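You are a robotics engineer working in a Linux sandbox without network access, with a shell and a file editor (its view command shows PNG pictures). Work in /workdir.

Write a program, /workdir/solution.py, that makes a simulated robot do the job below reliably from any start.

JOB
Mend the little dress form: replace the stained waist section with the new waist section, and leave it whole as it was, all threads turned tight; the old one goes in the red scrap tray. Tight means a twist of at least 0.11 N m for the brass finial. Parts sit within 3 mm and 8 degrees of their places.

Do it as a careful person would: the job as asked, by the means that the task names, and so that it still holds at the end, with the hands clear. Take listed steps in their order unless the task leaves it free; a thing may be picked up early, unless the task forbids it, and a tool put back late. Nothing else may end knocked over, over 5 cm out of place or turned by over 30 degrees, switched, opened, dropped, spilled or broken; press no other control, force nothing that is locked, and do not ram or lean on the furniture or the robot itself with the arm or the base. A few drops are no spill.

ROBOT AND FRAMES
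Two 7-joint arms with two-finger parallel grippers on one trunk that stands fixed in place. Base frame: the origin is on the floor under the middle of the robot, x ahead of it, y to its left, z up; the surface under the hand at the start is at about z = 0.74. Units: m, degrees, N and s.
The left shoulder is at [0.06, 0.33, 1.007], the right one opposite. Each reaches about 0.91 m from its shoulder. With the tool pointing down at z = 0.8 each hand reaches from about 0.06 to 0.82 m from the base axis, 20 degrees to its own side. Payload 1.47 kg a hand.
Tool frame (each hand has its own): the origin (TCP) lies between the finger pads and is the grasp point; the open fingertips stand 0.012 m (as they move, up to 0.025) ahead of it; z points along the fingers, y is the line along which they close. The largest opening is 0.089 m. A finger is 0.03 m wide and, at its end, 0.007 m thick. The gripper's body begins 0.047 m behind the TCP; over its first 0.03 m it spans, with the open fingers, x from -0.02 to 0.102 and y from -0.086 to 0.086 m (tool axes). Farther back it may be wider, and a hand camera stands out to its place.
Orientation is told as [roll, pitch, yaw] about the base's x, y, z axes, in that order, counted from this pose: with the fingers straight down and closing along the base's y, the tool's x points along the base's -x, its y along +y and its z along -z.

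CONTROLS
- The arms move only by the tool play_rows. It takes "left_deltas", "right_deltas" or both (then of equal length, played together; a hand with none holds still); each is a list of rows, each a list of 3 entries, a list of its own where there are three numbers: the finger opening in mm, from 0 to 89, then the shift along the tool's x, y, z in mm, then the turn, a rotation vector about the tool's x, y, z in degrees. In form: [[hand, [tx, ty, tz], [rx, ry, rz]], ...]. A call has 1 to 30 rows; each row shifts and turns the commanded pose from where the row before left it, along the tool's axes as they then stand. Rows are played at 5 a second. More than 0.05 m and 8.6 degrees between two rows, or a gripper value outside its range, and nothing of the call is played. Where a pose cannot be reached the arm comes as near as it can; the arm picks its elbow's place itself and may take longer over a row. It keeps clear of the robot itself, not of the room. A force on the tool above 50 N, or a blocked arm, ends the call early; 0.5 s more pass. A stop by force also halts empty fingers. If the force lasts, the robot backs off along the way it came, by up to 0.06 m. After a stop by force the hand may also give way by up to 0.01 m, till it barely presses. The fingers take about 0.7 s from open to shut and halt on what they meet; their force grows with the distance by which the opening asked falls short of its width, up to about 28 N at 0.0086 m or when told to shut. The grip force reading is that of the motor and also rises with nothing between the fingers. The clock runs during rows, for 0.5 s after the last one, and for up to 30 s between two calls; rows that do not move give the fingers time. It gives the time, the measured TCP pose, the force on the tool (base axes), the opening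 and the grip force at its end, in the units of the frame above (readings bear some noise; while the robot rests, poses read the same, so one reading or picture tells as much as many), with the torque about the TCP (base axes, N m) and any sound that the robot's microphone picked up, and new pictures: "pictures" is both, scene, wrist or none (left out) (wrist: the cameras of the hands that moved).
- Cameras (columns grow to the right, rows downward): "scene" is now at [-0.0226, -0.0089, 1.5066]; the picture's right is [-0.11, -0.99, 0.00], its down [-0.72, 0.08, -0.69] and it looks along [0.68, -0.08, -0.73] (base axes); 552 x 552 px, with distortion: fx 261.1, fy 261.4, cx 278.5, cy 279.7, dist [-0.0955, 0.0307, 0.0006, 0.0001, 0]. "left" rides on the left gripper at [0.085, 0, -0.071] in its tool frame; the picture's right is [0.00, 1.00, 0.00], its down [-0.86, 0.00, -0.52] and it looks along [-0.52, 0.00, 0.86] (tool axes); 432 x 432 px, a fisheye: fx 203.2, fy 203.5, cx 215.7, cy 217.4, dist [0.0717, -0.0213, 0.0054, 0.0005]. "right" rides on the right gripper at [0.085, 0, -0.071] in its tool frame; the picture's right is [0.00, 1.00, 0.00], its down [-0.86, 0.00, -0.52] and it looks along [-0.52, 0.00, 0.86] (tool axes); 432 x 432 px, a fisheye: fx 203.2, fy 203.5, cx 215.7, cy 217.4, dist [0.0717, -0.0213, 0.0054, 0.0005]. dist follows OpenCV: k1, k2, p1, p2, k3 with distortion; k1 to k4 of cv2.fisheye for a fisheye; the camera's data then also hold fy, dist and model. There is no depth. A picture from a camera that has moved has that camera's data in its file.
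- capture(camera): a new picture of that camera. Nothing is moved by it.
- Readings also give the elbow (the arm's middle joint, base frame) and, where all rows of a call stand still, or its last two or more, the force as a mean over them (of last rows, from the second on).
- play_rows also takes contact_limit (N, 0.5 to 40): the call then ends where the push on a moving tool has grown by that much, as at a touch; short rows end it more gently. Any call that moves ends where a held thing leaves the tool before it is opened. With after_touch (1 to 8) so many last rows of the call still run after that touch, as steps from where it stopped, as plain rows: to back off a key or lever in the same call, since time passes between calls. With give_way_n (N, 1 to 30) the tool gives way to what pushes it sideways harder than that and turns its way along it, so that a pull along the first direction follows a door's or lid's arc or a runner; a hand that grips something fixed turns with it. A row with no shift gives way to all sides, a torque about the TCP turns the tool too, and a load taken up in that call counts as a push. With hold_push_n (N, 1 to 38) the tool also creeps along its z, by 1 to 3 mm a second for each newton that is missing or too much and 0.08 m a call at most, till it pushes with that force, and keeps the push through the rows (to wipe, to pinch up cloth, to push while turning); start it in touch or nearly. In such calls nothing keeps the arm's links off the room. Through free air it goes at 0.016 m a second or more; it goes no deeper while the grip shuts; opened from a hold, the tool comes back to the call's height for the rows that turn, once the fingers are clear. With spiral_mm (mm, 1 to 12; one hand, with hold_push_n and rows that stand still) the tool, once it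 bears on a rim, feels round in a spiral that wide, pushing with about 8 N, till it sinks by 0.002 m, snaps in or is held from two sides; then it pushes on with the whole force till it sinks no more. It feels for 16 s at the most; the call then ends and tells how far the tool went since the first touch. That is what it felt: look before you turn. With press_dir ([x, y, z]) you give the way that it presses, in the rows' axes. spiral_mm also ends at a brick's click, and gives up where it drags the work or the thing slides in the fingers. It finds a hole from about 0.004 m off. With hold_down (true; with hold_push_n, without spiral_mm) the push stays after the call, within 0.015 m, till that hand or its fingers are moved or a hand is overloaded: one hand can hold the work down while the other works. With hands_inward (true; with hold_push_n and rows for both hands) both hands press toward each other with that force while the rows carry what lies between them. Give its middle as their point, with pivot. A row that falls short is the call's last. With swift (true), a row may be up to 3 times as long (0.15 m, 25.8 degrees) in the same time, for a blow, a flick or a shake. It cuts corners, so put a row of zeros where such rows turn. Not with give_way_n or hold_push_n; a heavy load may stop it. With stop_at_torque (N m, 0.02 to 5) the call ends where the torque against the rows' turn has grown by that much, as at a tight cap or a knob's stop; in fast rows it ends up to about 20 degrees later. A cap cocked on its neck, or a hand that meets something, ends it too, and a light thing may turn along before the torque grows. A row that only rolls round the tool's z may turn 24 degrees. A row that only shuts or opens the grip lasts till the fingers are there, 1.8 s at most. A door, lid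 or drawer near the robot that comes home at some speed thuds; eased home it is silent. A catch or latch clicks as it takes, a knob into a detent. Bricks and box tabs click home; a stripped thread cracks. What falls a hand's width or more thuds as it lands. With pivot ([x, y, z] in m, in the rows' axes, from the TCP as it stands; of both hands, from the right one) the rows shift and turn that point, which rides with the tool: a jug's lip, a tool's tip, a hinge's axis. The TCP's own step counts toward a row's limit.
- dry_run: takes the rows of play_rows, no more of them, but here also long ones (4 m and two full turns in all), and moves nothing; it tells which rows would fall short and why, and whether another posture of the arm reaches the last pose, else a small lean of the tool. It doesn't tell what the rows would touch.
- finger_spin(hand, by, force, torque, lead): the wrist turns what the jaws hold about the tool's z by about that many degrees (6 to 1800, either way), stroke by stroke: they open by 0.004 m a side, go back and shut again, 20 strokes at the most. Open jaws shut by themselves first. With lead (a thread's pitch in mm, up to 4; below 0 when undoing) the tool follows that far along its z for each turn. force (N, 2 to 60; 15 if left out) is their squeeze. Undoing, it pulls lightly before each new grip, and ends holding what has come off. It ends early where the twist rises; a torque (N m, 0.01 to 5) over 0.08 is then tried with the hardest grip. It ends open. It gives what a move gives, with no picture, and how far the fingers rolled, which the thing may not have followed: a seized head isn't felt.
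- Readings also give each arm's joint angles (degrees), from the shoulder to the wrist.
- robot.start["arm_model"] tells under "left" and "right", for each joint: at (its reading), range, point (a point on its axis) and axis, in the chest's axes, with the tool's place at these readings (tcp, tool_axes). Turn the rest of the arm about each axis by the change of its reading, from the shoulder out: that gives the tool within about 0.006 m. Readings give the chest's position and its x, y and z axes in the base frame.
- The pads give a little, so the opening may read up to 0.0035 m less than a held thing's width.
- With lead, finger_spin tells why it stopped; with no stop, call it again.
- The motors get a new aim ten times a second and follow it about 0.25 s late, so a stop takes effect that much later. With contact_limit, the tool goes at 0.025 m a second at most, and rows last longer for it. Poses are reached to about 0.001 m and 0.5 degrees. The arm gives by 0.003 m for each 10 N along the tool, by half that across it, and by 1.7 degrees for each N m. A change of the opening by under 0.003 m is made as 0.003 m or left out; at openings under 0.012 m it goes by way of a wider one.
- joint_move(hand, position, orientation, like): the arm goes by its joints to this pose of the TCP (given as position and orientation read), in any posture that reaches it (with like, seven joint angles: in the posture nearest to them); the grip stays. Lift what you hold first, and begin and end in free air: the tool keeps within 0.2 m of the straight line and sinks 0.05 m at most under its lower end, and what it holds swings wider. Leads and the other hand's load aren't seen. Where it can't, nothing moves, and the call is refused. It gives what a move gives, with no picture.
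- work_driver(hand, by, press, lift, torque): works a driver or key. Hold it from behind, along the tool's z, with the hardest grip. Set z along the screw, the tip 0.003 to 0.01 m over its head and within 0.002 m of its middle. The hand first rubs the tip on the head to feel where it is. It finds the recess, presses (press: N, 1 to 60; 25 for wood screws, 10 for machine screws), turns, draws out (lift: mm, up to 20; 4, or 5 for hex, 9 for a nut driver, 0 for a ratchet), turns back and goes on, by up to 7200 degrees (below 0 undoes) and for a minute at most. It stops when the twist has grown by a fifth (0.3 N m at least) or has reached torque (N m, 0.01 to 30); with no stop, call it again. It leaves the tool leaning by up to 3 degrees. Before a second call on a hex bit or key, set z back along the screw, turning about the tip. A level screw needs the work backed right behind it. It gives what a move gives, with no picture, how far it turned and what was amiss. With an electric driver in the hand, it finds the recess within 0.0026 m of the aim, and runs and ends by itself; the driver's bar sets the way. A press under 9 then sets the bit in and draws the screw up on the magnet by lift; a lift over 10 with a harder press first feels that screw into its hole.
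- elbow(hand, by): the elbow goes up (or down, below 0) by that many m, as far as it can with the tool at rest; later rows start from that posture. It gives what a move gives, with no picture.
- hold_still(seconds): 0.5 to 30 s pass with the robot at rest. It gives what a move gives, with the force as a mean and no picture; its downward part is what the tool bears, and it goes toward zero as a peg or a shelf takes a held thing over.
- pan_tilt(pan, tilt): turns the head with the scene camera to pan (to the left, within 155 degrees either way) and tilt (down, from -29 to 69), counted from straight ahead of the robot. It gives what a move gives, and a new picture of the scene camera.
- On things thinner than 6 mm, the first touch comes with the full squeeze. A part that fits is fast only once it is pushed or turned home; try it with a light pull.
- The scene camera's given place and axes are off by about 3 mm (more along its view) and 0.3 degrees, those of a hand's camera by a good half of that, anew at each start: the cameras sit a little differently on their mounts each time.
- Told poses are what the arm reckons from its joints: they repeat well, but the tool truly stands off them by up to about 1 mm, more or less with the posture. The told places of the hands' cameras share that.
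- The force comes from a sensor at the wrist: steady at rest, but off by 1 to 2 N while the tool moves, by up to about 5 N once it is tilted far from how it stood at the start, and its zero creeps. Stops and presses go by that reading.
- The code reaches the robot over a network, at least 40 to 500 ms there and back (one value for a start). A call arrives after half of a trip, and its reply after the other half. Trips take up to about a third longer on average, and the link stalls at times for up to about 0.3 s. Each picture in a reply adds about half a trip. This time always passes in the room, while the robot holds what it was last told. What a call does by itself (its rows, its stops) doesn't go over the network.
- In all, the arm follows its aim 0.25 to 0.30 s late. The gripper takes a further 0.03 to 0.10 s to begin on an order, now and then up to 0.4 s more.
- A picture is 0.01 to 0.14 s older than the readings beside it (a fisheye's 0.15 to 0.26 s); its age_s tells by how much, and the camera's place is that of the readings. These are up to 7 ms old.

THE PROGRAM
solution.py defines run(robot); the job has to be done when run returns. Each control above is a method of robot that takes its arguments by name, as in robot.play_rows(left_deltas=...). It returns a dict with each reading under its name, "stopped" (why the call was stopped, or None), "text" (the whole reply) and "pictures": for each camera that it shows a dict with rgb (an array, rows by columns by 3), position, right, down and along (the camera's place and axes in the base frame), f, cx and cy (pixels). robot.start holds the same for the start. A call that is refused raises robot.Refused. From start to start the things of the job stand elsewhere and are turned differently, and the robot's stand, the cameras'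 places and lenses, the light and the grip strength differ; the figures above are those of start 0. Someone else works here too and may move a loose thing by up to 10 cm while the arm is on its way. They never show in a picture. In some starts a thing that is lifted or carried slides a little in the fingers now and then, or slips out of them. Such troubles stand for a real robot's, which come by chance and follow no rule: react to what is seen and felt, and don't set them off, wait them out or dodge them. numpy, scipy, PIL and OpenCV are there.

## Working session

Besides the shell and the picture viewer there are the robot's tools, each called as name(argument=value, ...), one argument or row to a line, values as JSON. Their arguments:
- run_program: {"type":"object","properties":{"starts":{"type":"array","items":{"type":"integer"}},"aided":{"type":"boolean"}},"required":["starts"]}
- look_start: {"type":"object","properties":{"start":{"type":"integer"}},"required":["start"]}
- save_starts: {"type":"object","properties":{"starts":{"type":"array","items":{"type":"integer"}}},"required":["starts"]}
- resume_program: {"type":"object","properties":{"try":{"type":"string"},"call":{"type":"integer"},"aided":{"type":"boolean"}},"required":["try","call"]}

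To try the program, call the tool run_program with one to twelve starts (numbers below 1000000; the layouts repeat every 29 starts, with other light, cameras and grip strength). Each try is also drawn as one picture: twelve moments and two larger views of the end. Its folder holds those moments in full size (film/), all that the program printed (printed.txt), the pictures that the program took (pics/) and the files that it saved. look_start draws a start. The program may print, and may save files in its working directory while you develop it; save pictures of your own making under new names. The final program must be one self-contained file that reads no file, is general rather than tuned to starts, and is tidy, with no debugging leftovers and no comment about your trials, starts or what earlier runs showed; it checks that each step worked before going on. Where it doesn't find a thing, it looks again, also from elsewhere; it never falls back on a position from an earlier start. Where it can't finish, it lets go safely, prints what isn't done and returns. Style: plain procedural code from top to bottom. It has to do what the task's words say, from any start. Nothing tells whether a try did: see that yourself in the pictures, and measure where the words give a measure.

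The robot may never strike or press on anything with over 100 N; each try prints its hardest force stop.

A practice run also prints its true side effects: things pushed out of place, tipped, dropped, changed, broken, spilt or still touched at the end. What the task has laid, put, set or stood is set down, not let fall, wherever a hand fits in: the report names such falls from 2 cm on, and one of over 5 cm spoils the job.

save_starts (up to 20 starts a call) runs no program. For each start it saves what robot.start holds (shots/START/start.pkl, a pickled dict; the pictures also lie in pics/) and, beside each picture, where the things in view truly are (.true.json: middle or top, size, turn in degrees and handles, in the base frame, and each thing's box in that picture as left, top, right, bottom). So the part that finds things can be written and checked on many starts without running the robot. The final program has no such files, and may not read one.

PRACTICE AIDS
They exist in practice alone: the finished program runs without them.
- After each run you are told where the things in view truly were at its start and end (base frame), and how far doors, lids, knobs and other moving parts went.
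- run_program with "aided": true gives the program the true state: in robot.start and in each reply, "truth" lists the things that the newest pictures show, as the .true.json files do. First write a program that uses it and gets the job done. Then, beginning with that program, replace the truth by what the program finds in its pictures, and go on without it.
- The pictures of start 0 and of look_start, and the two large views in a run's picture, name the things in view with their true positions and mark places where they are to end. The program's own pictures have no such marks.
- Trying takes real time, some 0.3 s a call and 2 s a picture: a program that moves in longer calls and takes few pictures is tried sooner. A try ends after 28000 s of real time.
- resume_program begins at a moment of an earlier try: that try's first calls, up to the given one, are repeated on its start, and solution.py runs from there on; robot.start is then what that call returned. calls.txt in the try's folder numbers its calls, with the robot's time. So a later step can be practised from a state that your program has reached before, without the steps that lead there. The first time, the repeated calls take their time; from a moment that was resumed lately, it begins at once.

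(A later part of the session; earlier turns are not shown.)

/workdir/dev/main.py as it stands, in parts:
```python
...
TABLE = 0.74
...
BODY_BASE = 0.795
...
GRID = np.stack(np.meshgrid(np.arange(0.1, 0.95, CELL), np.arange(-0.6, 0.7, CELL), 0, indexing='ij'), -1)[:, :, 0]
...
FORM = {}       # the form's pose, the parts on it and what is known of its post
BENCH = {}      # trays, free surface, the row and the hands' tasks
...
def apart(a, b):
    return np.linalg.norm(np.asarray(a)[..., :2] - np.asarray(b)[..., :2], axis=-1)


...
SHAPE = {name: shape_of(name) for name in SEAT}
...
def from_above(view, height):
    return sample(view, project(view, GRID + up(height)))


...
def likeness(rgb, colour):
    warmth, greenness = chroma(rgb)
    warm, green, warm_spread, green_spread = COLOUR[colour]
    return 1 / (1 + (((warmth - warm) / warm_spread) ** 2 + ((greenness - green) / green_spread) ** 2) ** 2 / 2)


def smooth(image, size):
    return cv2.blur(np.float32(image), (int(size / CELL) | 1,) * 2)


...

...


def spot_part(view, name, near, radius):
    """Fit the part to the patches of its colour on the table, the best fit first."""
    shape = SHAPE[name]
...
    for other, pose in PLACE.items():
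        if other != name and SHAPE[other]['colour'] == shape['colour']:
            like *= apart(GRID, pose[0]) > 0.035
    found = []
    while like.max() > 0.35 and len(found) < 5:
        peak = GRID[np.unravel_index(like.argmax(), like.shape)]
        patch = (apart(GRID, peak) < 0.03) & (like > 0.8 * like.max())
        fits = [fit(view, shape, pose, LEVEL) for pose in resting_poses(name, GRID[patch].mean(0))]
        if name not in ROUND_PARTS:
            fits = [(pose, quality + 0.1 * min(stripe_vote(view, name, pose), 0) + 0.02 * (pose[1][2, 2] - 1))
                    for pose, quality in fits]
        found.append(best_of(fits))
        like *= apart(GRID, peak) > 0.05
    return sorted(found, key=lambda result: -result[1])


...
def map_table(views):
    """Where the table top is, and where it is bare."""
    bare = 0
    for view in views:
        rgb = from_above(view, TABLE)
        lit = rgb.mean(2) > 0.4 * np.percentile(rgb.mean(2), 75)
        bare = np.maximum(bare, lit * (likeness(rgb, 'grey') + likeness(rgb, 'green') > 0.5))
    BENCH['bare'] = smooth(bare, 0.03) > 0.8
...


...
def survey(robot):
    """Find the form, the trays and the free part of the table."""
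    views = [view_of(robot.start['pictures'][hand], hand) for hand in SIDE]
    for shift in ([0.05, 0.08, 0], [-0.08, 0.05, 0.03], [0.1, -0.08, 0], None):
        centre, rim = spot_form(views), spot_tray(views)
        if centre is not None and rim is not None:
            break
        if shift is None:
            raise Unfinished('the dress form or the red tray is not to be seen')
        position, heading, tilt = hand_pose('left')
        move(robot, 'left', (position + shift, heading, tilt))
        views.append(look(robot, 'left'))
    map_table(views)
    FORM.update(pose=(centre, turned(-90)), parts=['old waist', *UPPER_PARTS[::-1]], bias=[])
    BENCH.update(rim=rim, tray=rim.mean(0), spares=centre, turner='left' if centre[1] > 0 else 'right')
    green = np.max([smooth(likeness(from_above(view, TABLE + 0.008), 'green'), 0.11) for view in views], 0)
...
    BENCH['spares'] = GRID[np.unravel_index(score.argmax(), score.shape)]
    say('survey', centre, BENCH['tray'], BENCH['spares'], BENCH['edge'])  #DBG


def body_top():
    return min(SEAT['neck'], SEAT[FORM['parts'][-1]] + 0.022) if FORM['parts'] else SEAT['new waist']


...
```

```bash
            continue
        if is_clear(heights, bulk(hand, opening_for(name)), [pose]) and in_reach(robot, hand, raised(pose, 0.04), pose):
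            travel(robot, hand, raised(pose, 0.04))
            move(robot, hand, raised(pose, -0.008), step=0.004, contact_limit=2.5)
            say('down', name, round((hand_pose(hand)[0][2] - pose[0][2]) * 1000, 1), state(hand))  #DBG
            if hand_pose(hand)[0][2] < pose[0][2] + 0.015:
                rise(robot, hand, 0.0005)
                PLACE[name] = held_pose(hand)
                release(robot, hand)
                rise(robot, hand, 0.06)
                follow(look(robot, hand), name)
                return
            tried.append(pose)
            rise(robot, hand, 0.03)
    raise Unfinished(f'there is no room to set the {name} down')


def ways_to_take(name):
    """Grips for a part on the table: hand, hand pose, and the tilt at which the part is upright again.

    The tilt is None for the grip in which the part can go straight on the post.
    """
    position, axes = pose = PLACE[name]
    centre, yaw = centre_of(name, pose), bearing(axes[:, 0])
    if axes[2, 2] > 0.7:
        for swing in (0, 30, -30, 60, -60) if name in ROUND_PARTS else (0,):
            facing = turned(BENCH['row yaw'] + swing) if name in ROUND_PARTS else axes
            yield BENCH['carrier'], side_grip(name, (position, facing)), None
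    for hand in sorted(SIDE, key=lambda hand: -SIDE[hand] * centre[1]):
        if axes[2, 2] > 0.7:
            for tilt in (0, 25, -20, 50):
                for heading in range(0, 360, 30) if name in ROUND_PARTS else (yaw + 180, yaw):
                    yield hand, grip_on(hand, name, pose, heading, tilt), tilt
        elif axes[2, 2] < -0.7:
            for heading in (yaw, yaw + 180):
                yield hand, grip_on(hand, name, (at_height(centre - 0.008 * towards(heading), floor_at(centre)),
                                                 np.eye(3)), heading, -40), 78
        else:
            top = bearing(axes[:, 2])
            for swing, tilt, tilt_after in ((0, -30, 60), (180, 60, -30)):
                grip = grip_on(hand, name, (at_height(centre, floor_at(centre)), np.eye(3)), top + swing, tilt)
                yield hand, (at_height(position + 0.026 * towards(top), grip[0][2]), *grip[1:]), tilt_after


def choose_grip(robot, name):
    heights, points = height_map(without=name), hand_points(opening_for(name))
    for hand, grip, tilt_after in ways_to_take(name):
        if is_clear(heights, points, [grip]) and in_reach(robot, hand, raised(grip, 0.06), grip):
            return hand, grip, tilt_after
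    raise Unfinished(f'the {name} lies where no hand can take it')


def take_from_table(robot, name):
    """Take a part as it lies. Gives the hand, and the tilt at which it has to be set down first, if any."""
    for _ in range(2 * TRIES):
        hand, grip, tilt_after = choose_grip(robot, name)
        say('take', name, hand, grip, tilt_after)  #DBG
        GRIP[hand] = opening_for(name)
        travel(robot, hand, raised(grip, 0.06))
        if follow(look(robot, hand), name) > 0.003:
            continue
        lowered = move(robot, hand, grip, step=0.005, contact_limit=3)
        if lowered or hand_pose(hand)[0][2] < grip[0][2] + 0.006:
            if not lowered:
                rise(robot, hand, 0.004)
            pose = PLACE[name]
            if name in ROUND_PARTS:
                spin = wrap(grip[1] - BENCH['turn'] - bearing(pose[1][:, 0])) if pose[1][2, 2] > 0.7 else 0
                pose = pose[0], turned(spin) @ pose[1]
            if follow(look(robot, hand), name) < 0.005 and close_on(robot, hand, name, pose):
                del PLACE[name]
                rise(robot, hand, 0.04)
                return hand, tilt_after
        rise(robot, hand, 0.06)
    raise Unfinished(f'the {name} could not be picked up')


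def take_from_post(robot, name):
    """Lift the topmost part off the post and learn from it where the post is."""
    hand = BENCH['carrier']
    GRIP[hand] = opening_for(name)
    for _ in range(TRIES):
        watch_form(robot, hand, over_post)
        height = FORM.get('height') or SEAT[name]
        grip = side_grip(name, on_post(height))
        move(robot, hand, (at_height(grip[0], hand_pose(hand)[0][2]), *grip[1:]), raised(grip, 0.03))
        if move(robot, hand, grip, step=0.005, contact_limit=3):
            pose, quality = fit(look(robot, hand), SHAPE[name], on_post(height), LEVEL, with_hole=False)
            say('top', name, describe(pose), 'q%.2f' % quality, true(name, pose))  #DBG
            if quality > 0.35 and apart(pose[0], FORM['pose'][0]) < 0.008:
                facing = FORM['pose'][1] if name in ROUND_PARTS else pose[1]
                grip = side_grip(name, (at_height(pose[0], height), facing))
                settle(robot, hand, grip)
                if close_on(robot, hand, name, (pose[0], facing)) and lift_off(robot, hand, grip, height):
                    break
        rise(robot, hand, SAFE_HEIGHT - hand_pose(hand)[0][2])
    else:
        raise Unfinished(f'the {name} does not come off the post')
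    FORM['parts'].remove(name)
    FORM['height'] = None
    travel(robot, hand, beside_post())
    view = look(robot, hand)
    see_held(view, hand)
    if name in ROUND_PARTS and not LENS[hand]['shift']:
        LENS[hand]['shift'] = -HELD[hand][1][0][1]
        say('lens shift', LENS[hand]['shift'])  #DBG
    elif see_form(view) and height == SEAT[name] and apart(pose[0], FORM['pose'][0]) < 0.005:
        FORM['bias'].append(at_height(pose[0] - FORM['pose'][0], 0))
        say('bias', (FORM['bias'][-1] * 1000).round(1))  #DBG


def lift_off(robot, hand, grip, height):
    """Draw the held part up over the stud; where it binds, put it back and give False."""
    if move(robot, hand, raised(grip, STUD_TOP + 0.008 - height), step=0.005, contact_limit=7):
        return True
    say('BINDS', state(hand), loud=True)  #DBG
    move(robot, hand, grip, step=0.004, contact_limit=12)
    release(robot, hand)
    return False


def take(robot, name):
    """Get the part into the carrying hand, in the grip that fits on the post."""
    if name in FORM['parts']:
        return take_from_post(robot, name)
    for _ in range(TRIES):
        hand, tilt_after = take_from_table(robot, name)
        if tilt_after is None:
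            return None
        set_down(robot, hand, row_poses(hand, tilt_after))
    raise Unfinished(f'the {name} could not be set upright')


def slide_down(robot, hand, seated):
    """Lower the held part along the post, feeling for the hole where it rests; True once it is seated."""
    name = HELD[hand][0]
    for _ in range(4):
        position, heading, tilt = hand_pose(hand)
        options = {} if name == 'finial' else {'give_way_n': 1.5}
        move(robot, hand, (at_height(position, seated - 0.004), heading, tilt), step=0.004,
             contact_limit=2.5 if name == 'finial' else 4, **options)
        say('slide', name, round((hand_pose(hand)[0][2] - seated) * 1000, 1), state(hand))  #DBG
        if hand_pose(hand)[0][2] < seated + 0.003:
            return True
        play(robot, hand, still(hand, 3), hold_push_n=4, spiral_mm=4, press_dir=(-measured_axes(hand)[2]).tolist())
        say('SPIRAL', name, round((hand_pose(hand)[0][2] - seated) * 1000, 1), state(hand), loud=True)  #DBG
        if hand_pose(hand)[0][2] < seated + 0.003:
            return True
        if hand_pose(hand)[0][2] > position[2] - 0.002:
            break
    return False


def put_on_post(robot, name):
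    """Thread the held part on the post and let go; where it does not go on, take it back to the row."""
    hand = BENCH['carrier']
    seat = SEAT[name] + THREAD_LENGTH * (name == 'finial')
    for _ in range(3):
        if not see_held(watch_form(robot, hand, beside_post), hand):
            break
        position, axes = held_pose(hand)
        _, heading, tilt = hand_pose(hand)
        tilt += np.degrees(np.arcsin(axes[:, 2] @ towards(heading)))
        heading += wrap(bearing(FORM['pose'][1][:, 0]) - bearing(axes[:, 0]))
        post = FORM['pose'][0] + (np.median(FORM['bias'], 0) if FORM['bias'] else 0)
        above = carrying_to(hand, at_height(post, STUD_TOP + 0.006), heading, tilt)
        if abs(tilt - SIDE_TILT) > 10 or np.linalg.norm(above[0] - side_grip(name, on_post(STUD_TOP + 0.006))[0]) > 0.012:
            break
        move(robot, hand, raised(above, 0.008))
        see_held(look(robot, hand), hand)
        above = carrying_to(hand, at_height(post, STUD_TOP + 0.004), heading, tilt)
        settle(robot, hand, above)
        say('above', name, true('form', (post, None)), state(hand))  #DBG
        if slide_down(robot, hand, above[0][2] - STUD_TOP - 0.004 + seat):
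            release(robot, hand)
            rise(robot, hand, SAFE_HEIGHT - hand_pose(hand)[0][2])
            if not check_post(robot, name):
                raise Lost
            return
        move(robot, hand, (at_height(hand_pose(hand)[0], above[0][2] + 0.008), heading, tilt), step=0.005, contact_limit=8)
    set_down(robot, hand, row_poses(hand, hand_pose(hand)[2]))


def recover(robot, name):
    """Take the hands away from a part that got out of them, and find it again."""
    hand = min(SIDE, key=lambda hand: READING[hand + '_position'][2])
    near = hand_pose(hand)[0]
    say('RECOVER', name, near, loud=True)  #DBG
    set_grip(robot, hand, 89)
    rise(robot, hand, 0.06 if apart(near, FORM['pose'][0]) > 0.08 else max(SAFE_HEIGHT - near[2], 0))
    PLACE.pop(name, None)
    if apart(near, FORM['pose'][0]) > 0.2 or not check_post(robot, name):
        search(robot, name, near)


def see_tray(view):
    rim = spot_tray([view])
    if rim is not None:
        BENCH.update(rim=rim, tray=rim.mean(0))


def is_at(name, goal):
    if goal == 'post':
        return name in FORM['parts'] and FORM['height'] < SEAT[name] + THREAD_LENGTH + 0.001
    if goal == 'tray':
        return name in PLACE and all(cv2.pointPolygonTest(np.float32(BENCH['rim']), point[:2].tolist(), False) > 0
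                                     for point in points_of(name, PLACE[name])[::6])
    return name in PLACE and apart(PLACE[name][0], [BENCH['row x'], PLACE[name][0][1]]) < 0.1 and PLACE[name][1][2, 2] > 0.7


def bring(robot, name, goal):
    """Bring a part to the 'row', the 'tray' or the 'post', from wherever it is."""
    say('----', name, goal)  #DBG
    for _ in range(TRIES):
        try:
            take(robot, name)
            hand = BENCH['carrier']
            if goal == 'post':
                put_on_post(robot, name)
            elif goal == 'tray':
                see_tray(look(robot, hand))
                set_down(robot, hand, tray_poses(hand, SIDE_TILT))
            else:
                set_down(robot, hand, row_poses(hand, SIDE_TILT))
        except Lost:
            recover(robot, name)
        if is_at(name, goal):
            return
    raise Unfinished(f'the {name} did not get to the {goal}')


# ---------------------------------------------------------------- turning the finial

def twist(robot, hand, angle, rate=24, pitch=0, **options):
    """Turn the hand about the upright through its grasp point, clockwise from above, sinking a pitch (mm) a turn."""
    lean = np.radians(BENCH['lean'])
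    down = np.array([-np.sin(lean), 0, np.cos(lean)])
    count = int(abs(angle) / min(rate, 8 if lean else 24)) + 1
    if 'hold_push_n' in options:
        options['press_dir'] = down.tolist()
    row = [GRIP[hand], (down * pitch * angle / 360 / count).tolist(), (down * angle / count).tolist()]
    return play(robot, hand, [row] * count, **options)


def plan_strokes(robot):
    """Choose the least lean of the hand at which it can work round the finial."""
    hand, centre = BENCH['turner'], FORM['pose'][0]
    middle = bearing(centre - [0.06, 0.33 * SIDE[hand], 0])
    for lean, swing in ((0, 120), (20, 55), (30, 40)):
        if in_reach(robot, hand, *((at_height(centre, SAFE_HEIGHT), middle + k * swing, lean) for k in (0, -1, 1))):
            BENCH.update(lean=lean, swing=swing, middle=middle)
            say('strokes', lean, swing, middle)  #DBG
            return
    raise Unfinished('the finial is out of reach')


def centre_on_finial(robot):
    """Put the open fingers round the finial and give the middle of its underside.

    Looks from three sides tell the finial's place apart from the camera's mounting error.
    """
    hand, middle, swing, lean = (BENCH[key] for key in ('turner', 'middle', 'swing', 'lean'))
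    GRIP[hand] = 60.0
    for _ in range(3):
        view = watch_form(robot, hand, lambda: (at_height(FORM['pose'][0], SAFE_HEIGHT), middle, lean))
        pose, quality = fit(view, SHAPE['finial'], on_post(SEAT['finial'] + 0.003), LEVEL)
        if quality < 0.4 or not move(robot, hand, (at_height(pose[0], 1.003), middle, lean), step=0.005, contact_limit=3):
            continue
        seen, terms = [], []
        for heading in (middle, middle - swing, middle + swing):
            twist(robot, hand, hand_pose(hand)[1] - heading)
            pose, quality = fit(look(robot, hand), SHAPE['finial'], pose, LEVEL)
            say('finial', pose[0], 'q%.2f' % quality, true('finial', pose))  #DBG
            if quality > 0.4:
                seen.append(pose[0])
                terms.append(np.hstack([np.eye(2), turned(heading)[:2, :2]]))
        if len(seen) == 3:
            solution = np.linalg.lstsq(np.vstack(terms), np.array(seen)[:, :2].ravel(), rcond=None)[0]
            say('centre', solution, true('finial', (at_height(solution, np.mean(seen, 0)[2]), None)))  #DBG
            return at_height(solution, np.mean(seen, 0)[2])
    raise Unfinished('the finial is not to be seen on the post')


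def grip_finial(robot, centre, heading, lift):
    """Go round with open fingers and take the finial, which stands this much over its seat."""
    hand, lean = BENCH['turner'], BENCH['lean']
    set_grip(robot, hand, 42)
    twist(robot, hand, hand_pose(hand)[1] - heading)
    height = grip_on(hand, 'finial', on_post(SEAT['finial'] + max(lift, 0) + 0.001), heading, lean)[0][2]
    settle(robot, hand, (at_height(centre, height), heading, lean))
    unloaded = twisting_moment(robot, hand)
    set_grip(robot, hand, 13)
    if abs(gap(hand) - SHAPE['finial']['width']) > 4:
        raise Unfinished('the fingers do not find the finial')
    return unloaded


def twisting_moment(robot, hand):
    moments = []
    for _ in range(2):
        play(robot, hand, still(hand))
        moments.append(READING[hand + '_moment'][2])
    return np.mean(moments)


def leave_finial(robot):
    set_grip(robot, BENCH['turner'], 60)
    rise(robot, BENCH['turner'], SAFE_HEIGHT - hand_pose(BENCH['turner'])[0][2])


def unscrew_finial(robot):
    """Turn the finial till a light pull lifts it, and leave it standing on the stud."""
    hand, middle, swing = (BENCH[key] for key in ('turner', 'middle', 'swing'))
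    centre = centre_on_finial(robot)
    FORM['tight height'], lift = centre[2], 0
    for _ in range(int(3200 / (2 * swing))):
        grip_finial(robot, centre, middle - swing, lift)
        start = hand_pose(hand)[1]
        if lift == 0:
            twist(robot, hand, -15, rate=3)
        twist(robot, hand, hand_pose(hand)[1] - middle - swing, pitch=1, stop_at_torque=0.22)
        lift += (hand_pose(hand)[1] - start) / 360000
        say('unscrew', round(lift * 360000), state(hand), true_finial())  #DBG
        if lift > 0.85 * THREAD_LENGTH:
            pose = hand_pose(hand)
            free = move(robot, hand, raised(pose, 0.004), step=0.001, contact_limit=3)
            say('pull', free, state(hand))  #DBG
            move(robot, hand, pose, step=0.002)
            if free:
                leave_finial(robot)
                FORM['height'] = SEAT['finial'] + THREAD_LENGTH
                return
    raise Unfinished('the finial does not come loose')


def tighten(robot, centre, lift):
    """Turn on in small steps till the finial is tight; False if it turns freely."""
    hand = BENCH['turner']
    unloaded = grip_finial(robot, centre, BENCH['middle'] + 35, lift)
    for _ in range(24):
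        twist(robot, hand, 3, rate=2)
        moment = twisting_moment(robot, hand) - unloaded
        say('tighten %.3f' % moment, state(hand))  #DBG
        if moment > TIGHT:
            return True
    return False


def screw_on_finial(robot):
    """Screw the finial down from where it stands on the stud, and check that it ends as low as it was."""
    hand, middle, swing = (BENCH[key] for key in ('turner', 'middle', 'swing'))
    centre = centre_on_finial(robot)
    lift = centre[2] - FORM['tight height']
    for stroke in range(int(5000 / (2 * swing))):
        grip_finial(robot, centre, middle + swing, lift)
        start = hand_pose(hand)[1]
        if stroke * 2 * swing < 400:
            unhindered = twist(robot, hand, 2 * swing, rate=15, hold_push_n=2, stop_at_torque=0.1)
        else:
            unhindered = twist(robot, hand, 2 * swing, rate=24 if lift > 0.002 else 10, pitch=1, stop_at_torque=0.08)
        lift -= (start - hand_pose(hand)[1]) / 360000
        say('screw %.1f' % (lift * 1000), unhindered, state(hand), true_finial())  #DBG
        if not unhindered and tighten(robot, centre, lift):
            leave_finial(robot)
            if centre_on_finial(robot)[2] > FORM['tight height'] + 0.002:
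                raise Unfinished('the finial binds before it is down')
            leave_finial(robot)
            return
    raise Unfinished('the finial does not get tight')


# ---------------------------------------------------------------- the job

def finish(robot):
    """Set down whatever is still held and take both hands clear."""
    for hand in SIDE:
        try:
            if hand in HELD:
                if apart(hand_pose(hand)[0], FORM['pose'][0]) < 0.05:
                    move(robot, hand, raised(hand_pose(hand), SAFE_HEIGHT - hand_pose(hand)[0][2]), contact_limit=8)
                set_down(robot, hand, row_poses(hand, hand_pose(hand)[2]))
        except (Unfinished, Lost, robot.Refused):
            HELD.pop(hand, None)
    if 'tray' in BENCH:
        for hand in sorted(SIDE, key=lambda hand: READING[hand + '_position'][2]):
            set_grip(robot, hand, max(GRIP[hand], 70))
            rise(robot, hand, max(SAFE_HEIGHT - hand_pose(hand)[0][2], 0))
            rest(robot, hand)


def run(robot):
    for knowledge in (READING, GRIP, LENS, HELD, PLACE, FORM, BENCH):
        knowledge.clear()
    READING.update(robot.start)
    GRIP.update(left=89.0, right=89.0)
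    record('left', {})  #DBG
    try:
        survey(robot)
        hand = BENCH['turner']
        watch_form(robot, hand, lambda: (at_height(FORM['pose'][0] - [0.07, 0, 0], SAFE_HEIGHT), -130 * SIDE[hand], 0),
                   afresh=True)
        plan_row()
        plan_strokes(robot)
        unscrew_finial(robot)
        for name in UPPER_PARTS:
            bring(robot, name, 'row')
        bring(robot, 'old waist', 'tray')
        if not inspect(robot, 'new waist', (at_height(BENCH['spares'], TRAY_FLOOR), FORM['pose'][1])):
            search(robot, 'new waist', BENCH['spares'])
        for name in ['new waist', *UPPER_PARTS[::-1]]:
            bring(robot, name, 'post')
        screw_on_finial(robot)
        print('The dress form is mended.')
    except (Unfinished, robot.Refused) as reason:
        print(f'Not finished: {reason}. On the post: {", ".join(FORM.get("parts", [])) or "nothing"}.')
        say('UNFINISHED', reason, traceback.format_exc())  #DBG
    except Exception:  #DBG
        say('CRASH', traceback.format_exc()); print('CRASH', traceback.format_exc()[-300:])  #DBG
    finish(robot)
    close_log()  #DBG
E
cat > dev/dbg.py <<'E'

# ---------------------------------------------------------------- development only
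import traceback, pickle, time
np.set_printoptions(precision=4, suppress=True, linewidth=200)
_LOG = []; _TRUTH = {}; _F = []
def _full(n): return {'finial': 'brass finial', 'neck': 'neck block', 'form': 'dress form foot', 'old waist': 'stained waist section'}.get(n, n + ' section')
def say(*a, loud=False):
    if not _F: _F.append(open('log.txt', 'w'))
    s = ' '.join(str(x) for x in ('%.0f' % READING['t'],) + a).replace('np.float64', '').replace('array', '')
    _F[0].write(s + '\n'); _F[0].flush()
    if loud: print(s[:44])
def state(h):
    p, f, t = hand_pose(h)
    return '%s%s %.0f/%.0f F%s M%s g%.1f' % (h[0], p, f, t, READING[h + '_ft_force'], READING[h + '_moment'], gap(h))
def describe(pose):
    return None if pose is None else '%s yaw %.0f up %.2f' % (pose[0], bearing(pose[1][:, 0 if abs(pose[1][2, 2]) > 0.7 else 2]), pose[1][2, 2])
def true(n, pose):
    t = _TRUTH.get(_full(n))
    if not t or pose is None: return ''
    c = np.array(t['centre'])
    if n == 'form': e = (pose[0] - c)[:2]
    else: e = centre_of(n, (pose[0], turned(t['yaw']) if pose[1] is None else pose[1])) - c
    return '| err %s true yaw %s tilt %s%s' % ((e * 1000).round(1), t['yaw'], t['tilt'], '' if t['when'] > READING['t'] - 2 else ' old')
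def true_finial():
    t, f = _TRUTH.get('brass finial'), _TRUTH.get('dress form foot')
    return '| %s %s form %s %s' % (t['centre'], t['yaw'], f['centre'][:2], f['yaw']) if t and f else ''
def record(h, options):
    tr = READING.get('truth')
    for t in (tr['things'] if isinstance(tr, dict) else tr) or []:
        if 'centre' in t and 'tilt' in t and (READING.get('pictures') or t['name'] not in _TRUTH): _TRUTH[t['name']] = dict(t, when=READING['t'])
    s = READING.get('stopped'); heard = [l for l in READING.get('text', '').split('\n') if 'heard' in l]
    if (s and 'as much as was asked' not in s and 'sank' not in s) or heard: say('   TEXT', s, heard)
    _LOG.append(dict(hand=h, now={k: v for k, v in READING.items() if k not in ('pictures', 'truth', 'arm_model')}, pics=READING.get('pictures'), truth=dict(_TRUTH),
                     options=options, lens={k: dict(v) for k, v in LENS.items()}, held=dict(HELD), place=dict(PLACE), form=dict(FORM, parts=list(FORM.get('parts', [])))))
    READING.pop('truth', None)
def close_log():
    say('END'); pickle.dump(dict(log=_LOG, bench=BENCH), open('log.pkl', 'wb'))
E
cat > dev/build.py <<'E'
import sys
s=open('/workdir/dev/main.py').read()
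if 'debug' in sys.argv: s+=open('/workdir/dev/dbg.py').read()
else: s=''.join(l for l in s.splitlines(True) if '#DBG' not in l)
open(sys.argv[-1] if sys.argv[-1].endswith('.py') and len(sys.argv)>1 else '/workdir/solution.py','w').write(s)
compile(s,'solution','exec'); print(len(s.splitlines()),'lines')
E
python3 dev/build.py debug dev/sol.py && cat > tmp/t1.py <<'E'
import sys; sys.path.insert(0,'dev')
from sol import *
import sol, pickle,glob,json, types, os
os.chdir('tmp')
for s in range(29):
    d=pickle.load(open(f'../shots/{s}/start.pkl','rb')); T={}
    for f in glob.glob(f'../shots/{s}/pics/*.true.json'):
        for t in json.load(open(f))['things']:
            if 'top' in t: t['centre']=t['top']
            if 'centre' in t: T[t['name']]=np.array(t['centre'][:2])
    for k in (READING,LENS,FORM,BENCH): k.clear()
    READING.update(d); t0=time.time()
    try: survey(types.SimpleNamespace(start=d))
    except Exception as e: print(s,repr(e)); continue
    print(s,((FORM['pose'][0][:2]-T['dress form foot'])*1000).round(),((BENCH['tray']-T.get('red scrap tray',0))*1000).round(),((BENCH['spares'][:2]-T.get('new waist section',0))*1000).round(),round(BENCH['edge'],3),'%.1fs'%(time.time()-t0))
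E
python3 tmp/t1.py | paste - -
```

```text
1245 lines
0 [-5. -1.] [-3.  4.] [-5. -9.] 0.09 0.3s	1 [-6. -2.] [-5. -1.] [-10.  -3.] 0.09 0.3s
2 [-6. -1.] [-4. -2.] [-22. -98.] 0.09 0.3s	3 [-2. -1.] [-3. -0.] [-58. -89.] 0.09 0.3s
4 [-5. -2.] [-4.  2.] [-9. -9.] 0.09 0.3s	5 [-1. -3.] [-4.  4.] [  4. -75.] 0.09 0.3s
6 [-1. -0.] [-3.  1.] [-2.  1.] 0.09 0.3s	7 [-6. -0.] [-4. -1.] [-5.  0.] 0.09 0.3s
8 [-3. -1.] [-2.  2.] [-6. -0.] 0.09 0.3s	9 [-9. -2.] [-9.  2.] [-10.  -1.] 0.09 0.3s
10 [-9. -1.] [-8.  1.] [ 22. -96.] 0.09 0.3s	11 [-5.  0.] [-3.  1.] [-7. -3.] 0.09 0.3s
12 [-3. -4.] [-4. -2.] [-5. -2.] 0.09 0.3s	13 [-1. -2.] [-4.  1.] [  15. -102.] 0.09 0.3s
14 [-7. -4.] [-6.  0.] [-5. -1.] 0.09 0.2s	15 [-5. -2.] [-4. -3.] [-8. -5.] 0.09 0.2s
16 [-4. -2.] [-5. -0.] [-3. -4.] 0.09 0.3s	17 [-7. -4.] [-4. -3.] [-8. -8.] 0.09 0.3s
18 [-2. -0.] [-4.  1.] [-5. -6.] 0.09 0.3s	19 [-6. -3.] [-5. -0.] [ -7. -10.] 0.09 0.3s
20 [-7. -1.] [-6.  1.] [-8. -1.] 0.29 0.2s	21 [-7. -1.] [-5. -0.] [-5. -1.] 0.09 0.3s
22 [-4. -1.] [-4.  1.] [-7. -4.] 0.09 0.3s	23 [-1. -4.] [-3. -4.] [ 14. -94.] 0.09 0.3s
24 [-5. -6.] [-4. -4.] [ -6. -18.] 0.09 0.3s	25 [-7.  0.] [-5.  1.] [-10.  -1.] 0.09 0.3s
26 [-6. -2.] [-2. -2.] [-3. -1.] 0.09 0.3s	27 [-7. -5.] [-6. -1.] [-11.  -5.] 0.09 0.3s
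28 [-3. -0.] [-1. -1.] [-2. -3.] 0.09 0.3s	
```

```bash
cd /workdir && python3 - <<'E'
s=open('dev/main.py').read()
def rep(a,b):
    global s
    assert s.count(a)==1,(s.count(a),a); s=s.replace(a,b)
rep('''def spot_part(view, name, near, radius):''','''def colour_patches(view, name):
    """For each cell of the table, how much of a patch as wide as the part has its colour. The form is left out."""
    like = likeness(from_above(view, TABLE + 0.018), SHAPE[name]['colour'])
    for height in np.arange(BODY_BASE - 0.02, body_top() + 0.01, 0.02):
        share = (height - TABLE - 0.018) / (view['position'][2] - TABLE - 0.018)
        like *= apart(GRID + share * (view['position'] - GRID), FORM['pose'][0]) > 0.046
    return smooth(like * BENCH['top'], SHAPE[name]['width'] / 1000)


def spot_part(view, name, near, radius):''')
rep('''    like = smooth(likeness(from_above(view, TABLE + 0.016), shape['colour']), shape['width'] / 1000)
    like *= (apart(GRID, near) < radius) & (apart(GRID, FORM['pose'][0]) > 0.05) & BENCH['top']
''','''    like = colour_patches(view, name) * (apart(GRID, near) < radius)
''')
rep('''    edge = GRID[(BENCH['bare'][:, abs(GRID[0, :, 1]) < 0.3].mean(1) > 0.6).argmax(), 0, 0] - 0.01
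    BENCH['edge'], BENCH['top'] = edge, GRID[..., 0] > edge
''','''    off_table = (BENCH['bare'][:, abs(GRID[0, :, 1]) < 0.3].mean(1) < 0.5) & (GRID[:, 0, 0] < 0.4)
    BENCH['edge'] = GRID[off_table, 0, 0].max(initial=0.19) - 0.008
    BENCH['top'] = GRID[..., 0] > BENCH['edge']
    BENCH['bare'] &= BENCH['top']
''')
rep('''    cream = np.max([smooth(likeness(from_above(view, TABLE + 0.022), 'cream'), 0.045) for view in views], 0)
    score = cream * green * (apart(GRID, centre) > 0.11)
''','''    score = green * np.max([colour_patches(view, 'new waist') for view in views], 0)
''')
open('dev/main.py','w').write(s)
E
python3 dev/build.py debug dev/sol.py && python3 tmp/t1.py | cut -d']' -f3- | paste - - - - - ; python3 dev/build.py debug
```

```text
1254 lines
 [-3. -6.] 0.192 0.4s	 [-7. -3.] 0.187 0.4s	 [-2. -0.] 0.187 0.4s	 [-5. -2.] 0.24 0.4s	 [-7. -4.] 0.19 0.4s
 [-6. -0.] 0.242 0.4s	 [0. 1.] 0.19 0.4s	 [-2.  3.] 0.19 0.5s	 [-4. -0.] 0.19 0.5s	 [-7. -1.] 0.29 0.5s
 [-8. -6.] 0.29 0.4s	 [-5. -3.] 0.192 0.5s	 [-2. -2.] 0.19 0.4s	 [-5. -7.] 0.192 0.4s	 [-2. -1.] 0.19 0.4s
 [-5. -2.] 0.242 0.4s	 [-0. -1.] 0.187 0.4s	 [-8. -8.] 0.187 0.4s	 [-3. -1.] 0.24 0.4s	 [-4. -8.] 0.292 0.4s
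 [-6. -1.] 0.29 0.4s	 [-3. -1.] 0.187 0.4s	 [-5. -2.] 0.19 0.4s	 [-4. -2.] 0.19 0.4s	 [ -4. -15.] 0.29 0.4s
 [-8. -1.] 0.187 0.4s	 [-0.  1.] 0.19 0.4s	 [-9. -5.] 0.24 0.4s	 [-2. -3.] 0.242 0.3s	
1254 lines
```

run_program(
  starts=[0,1,11],
  aided=true,
)

```text
start 0: the program ran to its end; ended at 1094 s after 670 calls; force stops 1, the hardest at 65 N; side effects: none; picture: runs/016_start0/film.png
truly, at the start (base frame, m): dress form foot middle [0.585, 0.008, 0.86], turned -95.0 degrees; seat section middle [0.588, 0.008, 0.806], turned -95.0 degrees; hip section middle [0.588, 0.008, 0.828], turned -95.0 degrees; new waist section middle [0.553, 0.171, 0.755], turned -96.0 degrees; rib section middle [0.583, 0.008, 0.872], turned -95.0 degrees; bust section middle [0.581, 0.008, 0.894], turned -95.0 degrees; chest section middle [0.582, 0.008, 0.916], turned -95.0 degrees; shoulder section middle [0.586, 0.008, 0.938], turned -95.0 degrees; neck block middle [0.586, 0.008, 0.959], turned -95.0 degrees; brass finial middle [0.585, 0.008, 0.986], turned -95.0 degrees; stained waist section middle [0.586, 0.008, 0.85], turned -95.0 degrees; red scrap tray top [0.483, -0.154, 0.744], turned -91.0 degrees; red scrap tray middle [0.483, -0.154, 0.752], turned -91.0 degrees; green spares tray middle [0.553, 0.171, 0.746], turned -96.0 degrees
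truly, at the end (base frame, m): dress form foot middle [0.585, 0.007, 0.86], turned -167.0 degrees; seat section middle [0.586, 0.004, 0.806], turned -167.0 degrees; hip section middle [0.586, 0.004, 0.828], turned -167.0 degrees; new waist section middle [0.585, 0.006, 0.85], turned -167.0 degrees; rib section middle [0.584, 0.009, 0.872], turned -167.0 degrees; bust section middle [0.585, 0.012, 0.894], turned -168.0 degrees; chest section middle [0.584, 0.01, 0.916], turned -169.0 degrees; shoulder section middle [0.585, 0.006, 0.938], turned -168.0 degrees; neck block middle [0.585, 0.007, 0.959], turned -169.0 degrees; brass finial middle [0.585, 0.007, 0.986], turned 44.0 degrees; stained waist section middle [0.476, -0.15, 0.755], turned -140.0 degrees; red scrap tray top [0.483, -0.153, 0.744], turned -91.0 degrees; pressing cloth middle [0.519, 0.441, 0.756], its own corners [[0.473, 0.546, 0.741], [0.46, 0.4, 0.74], [0.577, 0.387, 0.741], [0.589, 0.536, 0.741]], 30% lying open
466 SPIRAL new waist 65.0 r[ 0.5843 -0.0021 
492 SPIRAL new waist -1.8 r[ 0.5846 -0.0038 
658 SPIRAL neck 6.8 r[0.5849 0.0036 0.9846] 
669 SPIRAL neck 0.6 r[0.5846 0.0031 0.9784] 
716 SPIRAL finial -1.7 r[0.5853 0.0014 1.003
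The dress form is mended.

start 1: the program ran to its end; ended at 658 s after 378 calls; force stops 1, the hardest at 87 N; side effects: none; picture: runs/016_start1/film.png
truly, at the start (base frame, m): dress form foot middle [0.559, 0.029, 0.86], turned -111.0 degrees; seat section middle [0.562, 0.028, 0.806], turned -111.0 degrees; hip section middle [0.562, 0.028, 0.828], turned -111.0 degrees; new waist section middle [0.575, 0.193, 0.755], turned -89.0 degrees; rib section middle [0.557, 0.03, 0.872], turned -111.0 degrees; bust section middle [0.555, 0.031, 0.894], turned -111.0 degrees; chest section middle [0.556, 0.03, 0.916], turned -111.0 degrees; shoulder section middle [0.56, 0.029, 0.938], turned -111.0 degrees; neck block middle [0.559, 0.029, 0.959], turned -111.0 degrees; brass finial middle [0.559, 0.029, 0.986], turned -111.0 degrees; stained waist section middle [0.56, 0.029, 0.85], turned -111.0 degrees; red scrap tray top [0.482, -0.175, 0.744], turned -105.0 degrees; red scrap tray middle [0.482, -0.175, 0.752], turned -105.0 degrees
truly, at the end (base frame, m): dress form foot middle [0.56, 0.029, 0.86], turned -111.0 degrees; seat section middle [0.562, 0.029, 0.806], turned -111.0 degrees; hip section middle [0.562, 0.029, 0.828], turned -111.0 degrees; new waist section middle [0.56, 0.03, 0.85], turned -111.0 degrees; rib section middle [0.32, -0.014, 0.751], turned -83.0 degrees; bust section middle [0.319, 0.083, 0.751], turned -90.0 degrees; chest section middle [0.319, 0.189, 0.751], turned -90.0 degrees; stained waist section middle [0.475, -0.177, 0.755], turned -110.0 degrees; red scrap tray top [0.482, -0.175, 0.744], turned -105.0 degrees; pressing cloth middle [0.519, 0.441, 0.756], its own corners [[0.473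, 0.546, 0.741], [0.46, 0.4, 0.74], [0.577, 0.387, 0.741], [0.589, 0.536, 0.741]], 30% lying open; red scrap tray middle [0.482, -0.175, 0.752], turned -105.0 degrees
484 SPIRAL new waist 65.2 r[0.5566 0.0209 0.
Not finished: the rib did not get to the post. On the post: new waist.

start 11: the program ran to its end; ended at 629 s after 411 calls; force stops 0; side effects: none; picture: runs/016_start11/film.png
truly, at the start (base frame, m): dress form foot middle [0.665, -0.023, 0.86], turned -74.0 degrees; seat section middle [0.668, -0.022, 0.806], turned -74.0 degrees; hip section middle [0.667, -0.022, 0.828], turned -74.0 degrees; new waist section middle [0.58, 0.143, 0.755], turned -86.0 degrees; rib section middle [0.663, -0.024, 0.872], turned -74.0 degrees; bust section middle [0.661, -0.024, 0.894], turned -74.0 degrees; chest section middle [0.662, -0.024, 0.916], turned -74.0 degrees; shoulder section middle [0.666, -0.023, 0.938], turned -74.0 degrees; neck block middle [0.665, -0.023, 0.959], turned -74.0 degrees; brass finial middle [0.665, -0.023, 0.986], turned -74.0 degrees; stained waist section middle [0.666, -0.023, 0.85], turned -74.0 degrees; red scrap tray top [0.486, -0.202, 0.744], turned -109.0 degrees; red scrap tray middle [0.486, -0.202, 0.752], turned -109.0 degrees
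truly, at the end (base frame, m): dress form foot middle [0.665, -0.023, 0.86], turned -73.0 degrees; seat section middle [0.668, -0.022, 0.806], turned -73.0 degrees; hip section middle [0.668, -0.022, 0.828], turned -73.0 degrees; new waist section middle [0.325, 0.182, 0.751], turned -89.0 degrees; rib section middle [0.324, 0.088, 0.751], turned -91.0 degrees; bust section middle [0.325, -0.013, 0.751], turned -91.0 degrees; chest section middle [0.325, -0.118, 0.751], turned -90.0 degrees; shoulder section middle [0.325, -0.228, 0.751], turned -90.0 degrees; neck block middle [0.325, -0.313, 0.75], turned -90.0 degrees; brass finial middle [0.325, -0.383, 0.757], turned -51.0 degrees; stained waist section middle [0.487, -0.199, 0.755], turned -44.0 degrees; red scrap tray top [0.486, -0.203, 0.744], turned -109.0 degrees; pressing cloth middle [0.519, 0.391, 0.756], its own corners [[0.473, 0.496, 0.741], [0.46, 0.35, 0.74], [0.577, 0.337, 0.741], [0.589, 0.486, 0.741]], 30% lying open; red scrap tray middle [0.486, -0.203, 0.752], turned -109.0 degrees
Not finished: the new waist could not be set upright. On the post: nothing.
```

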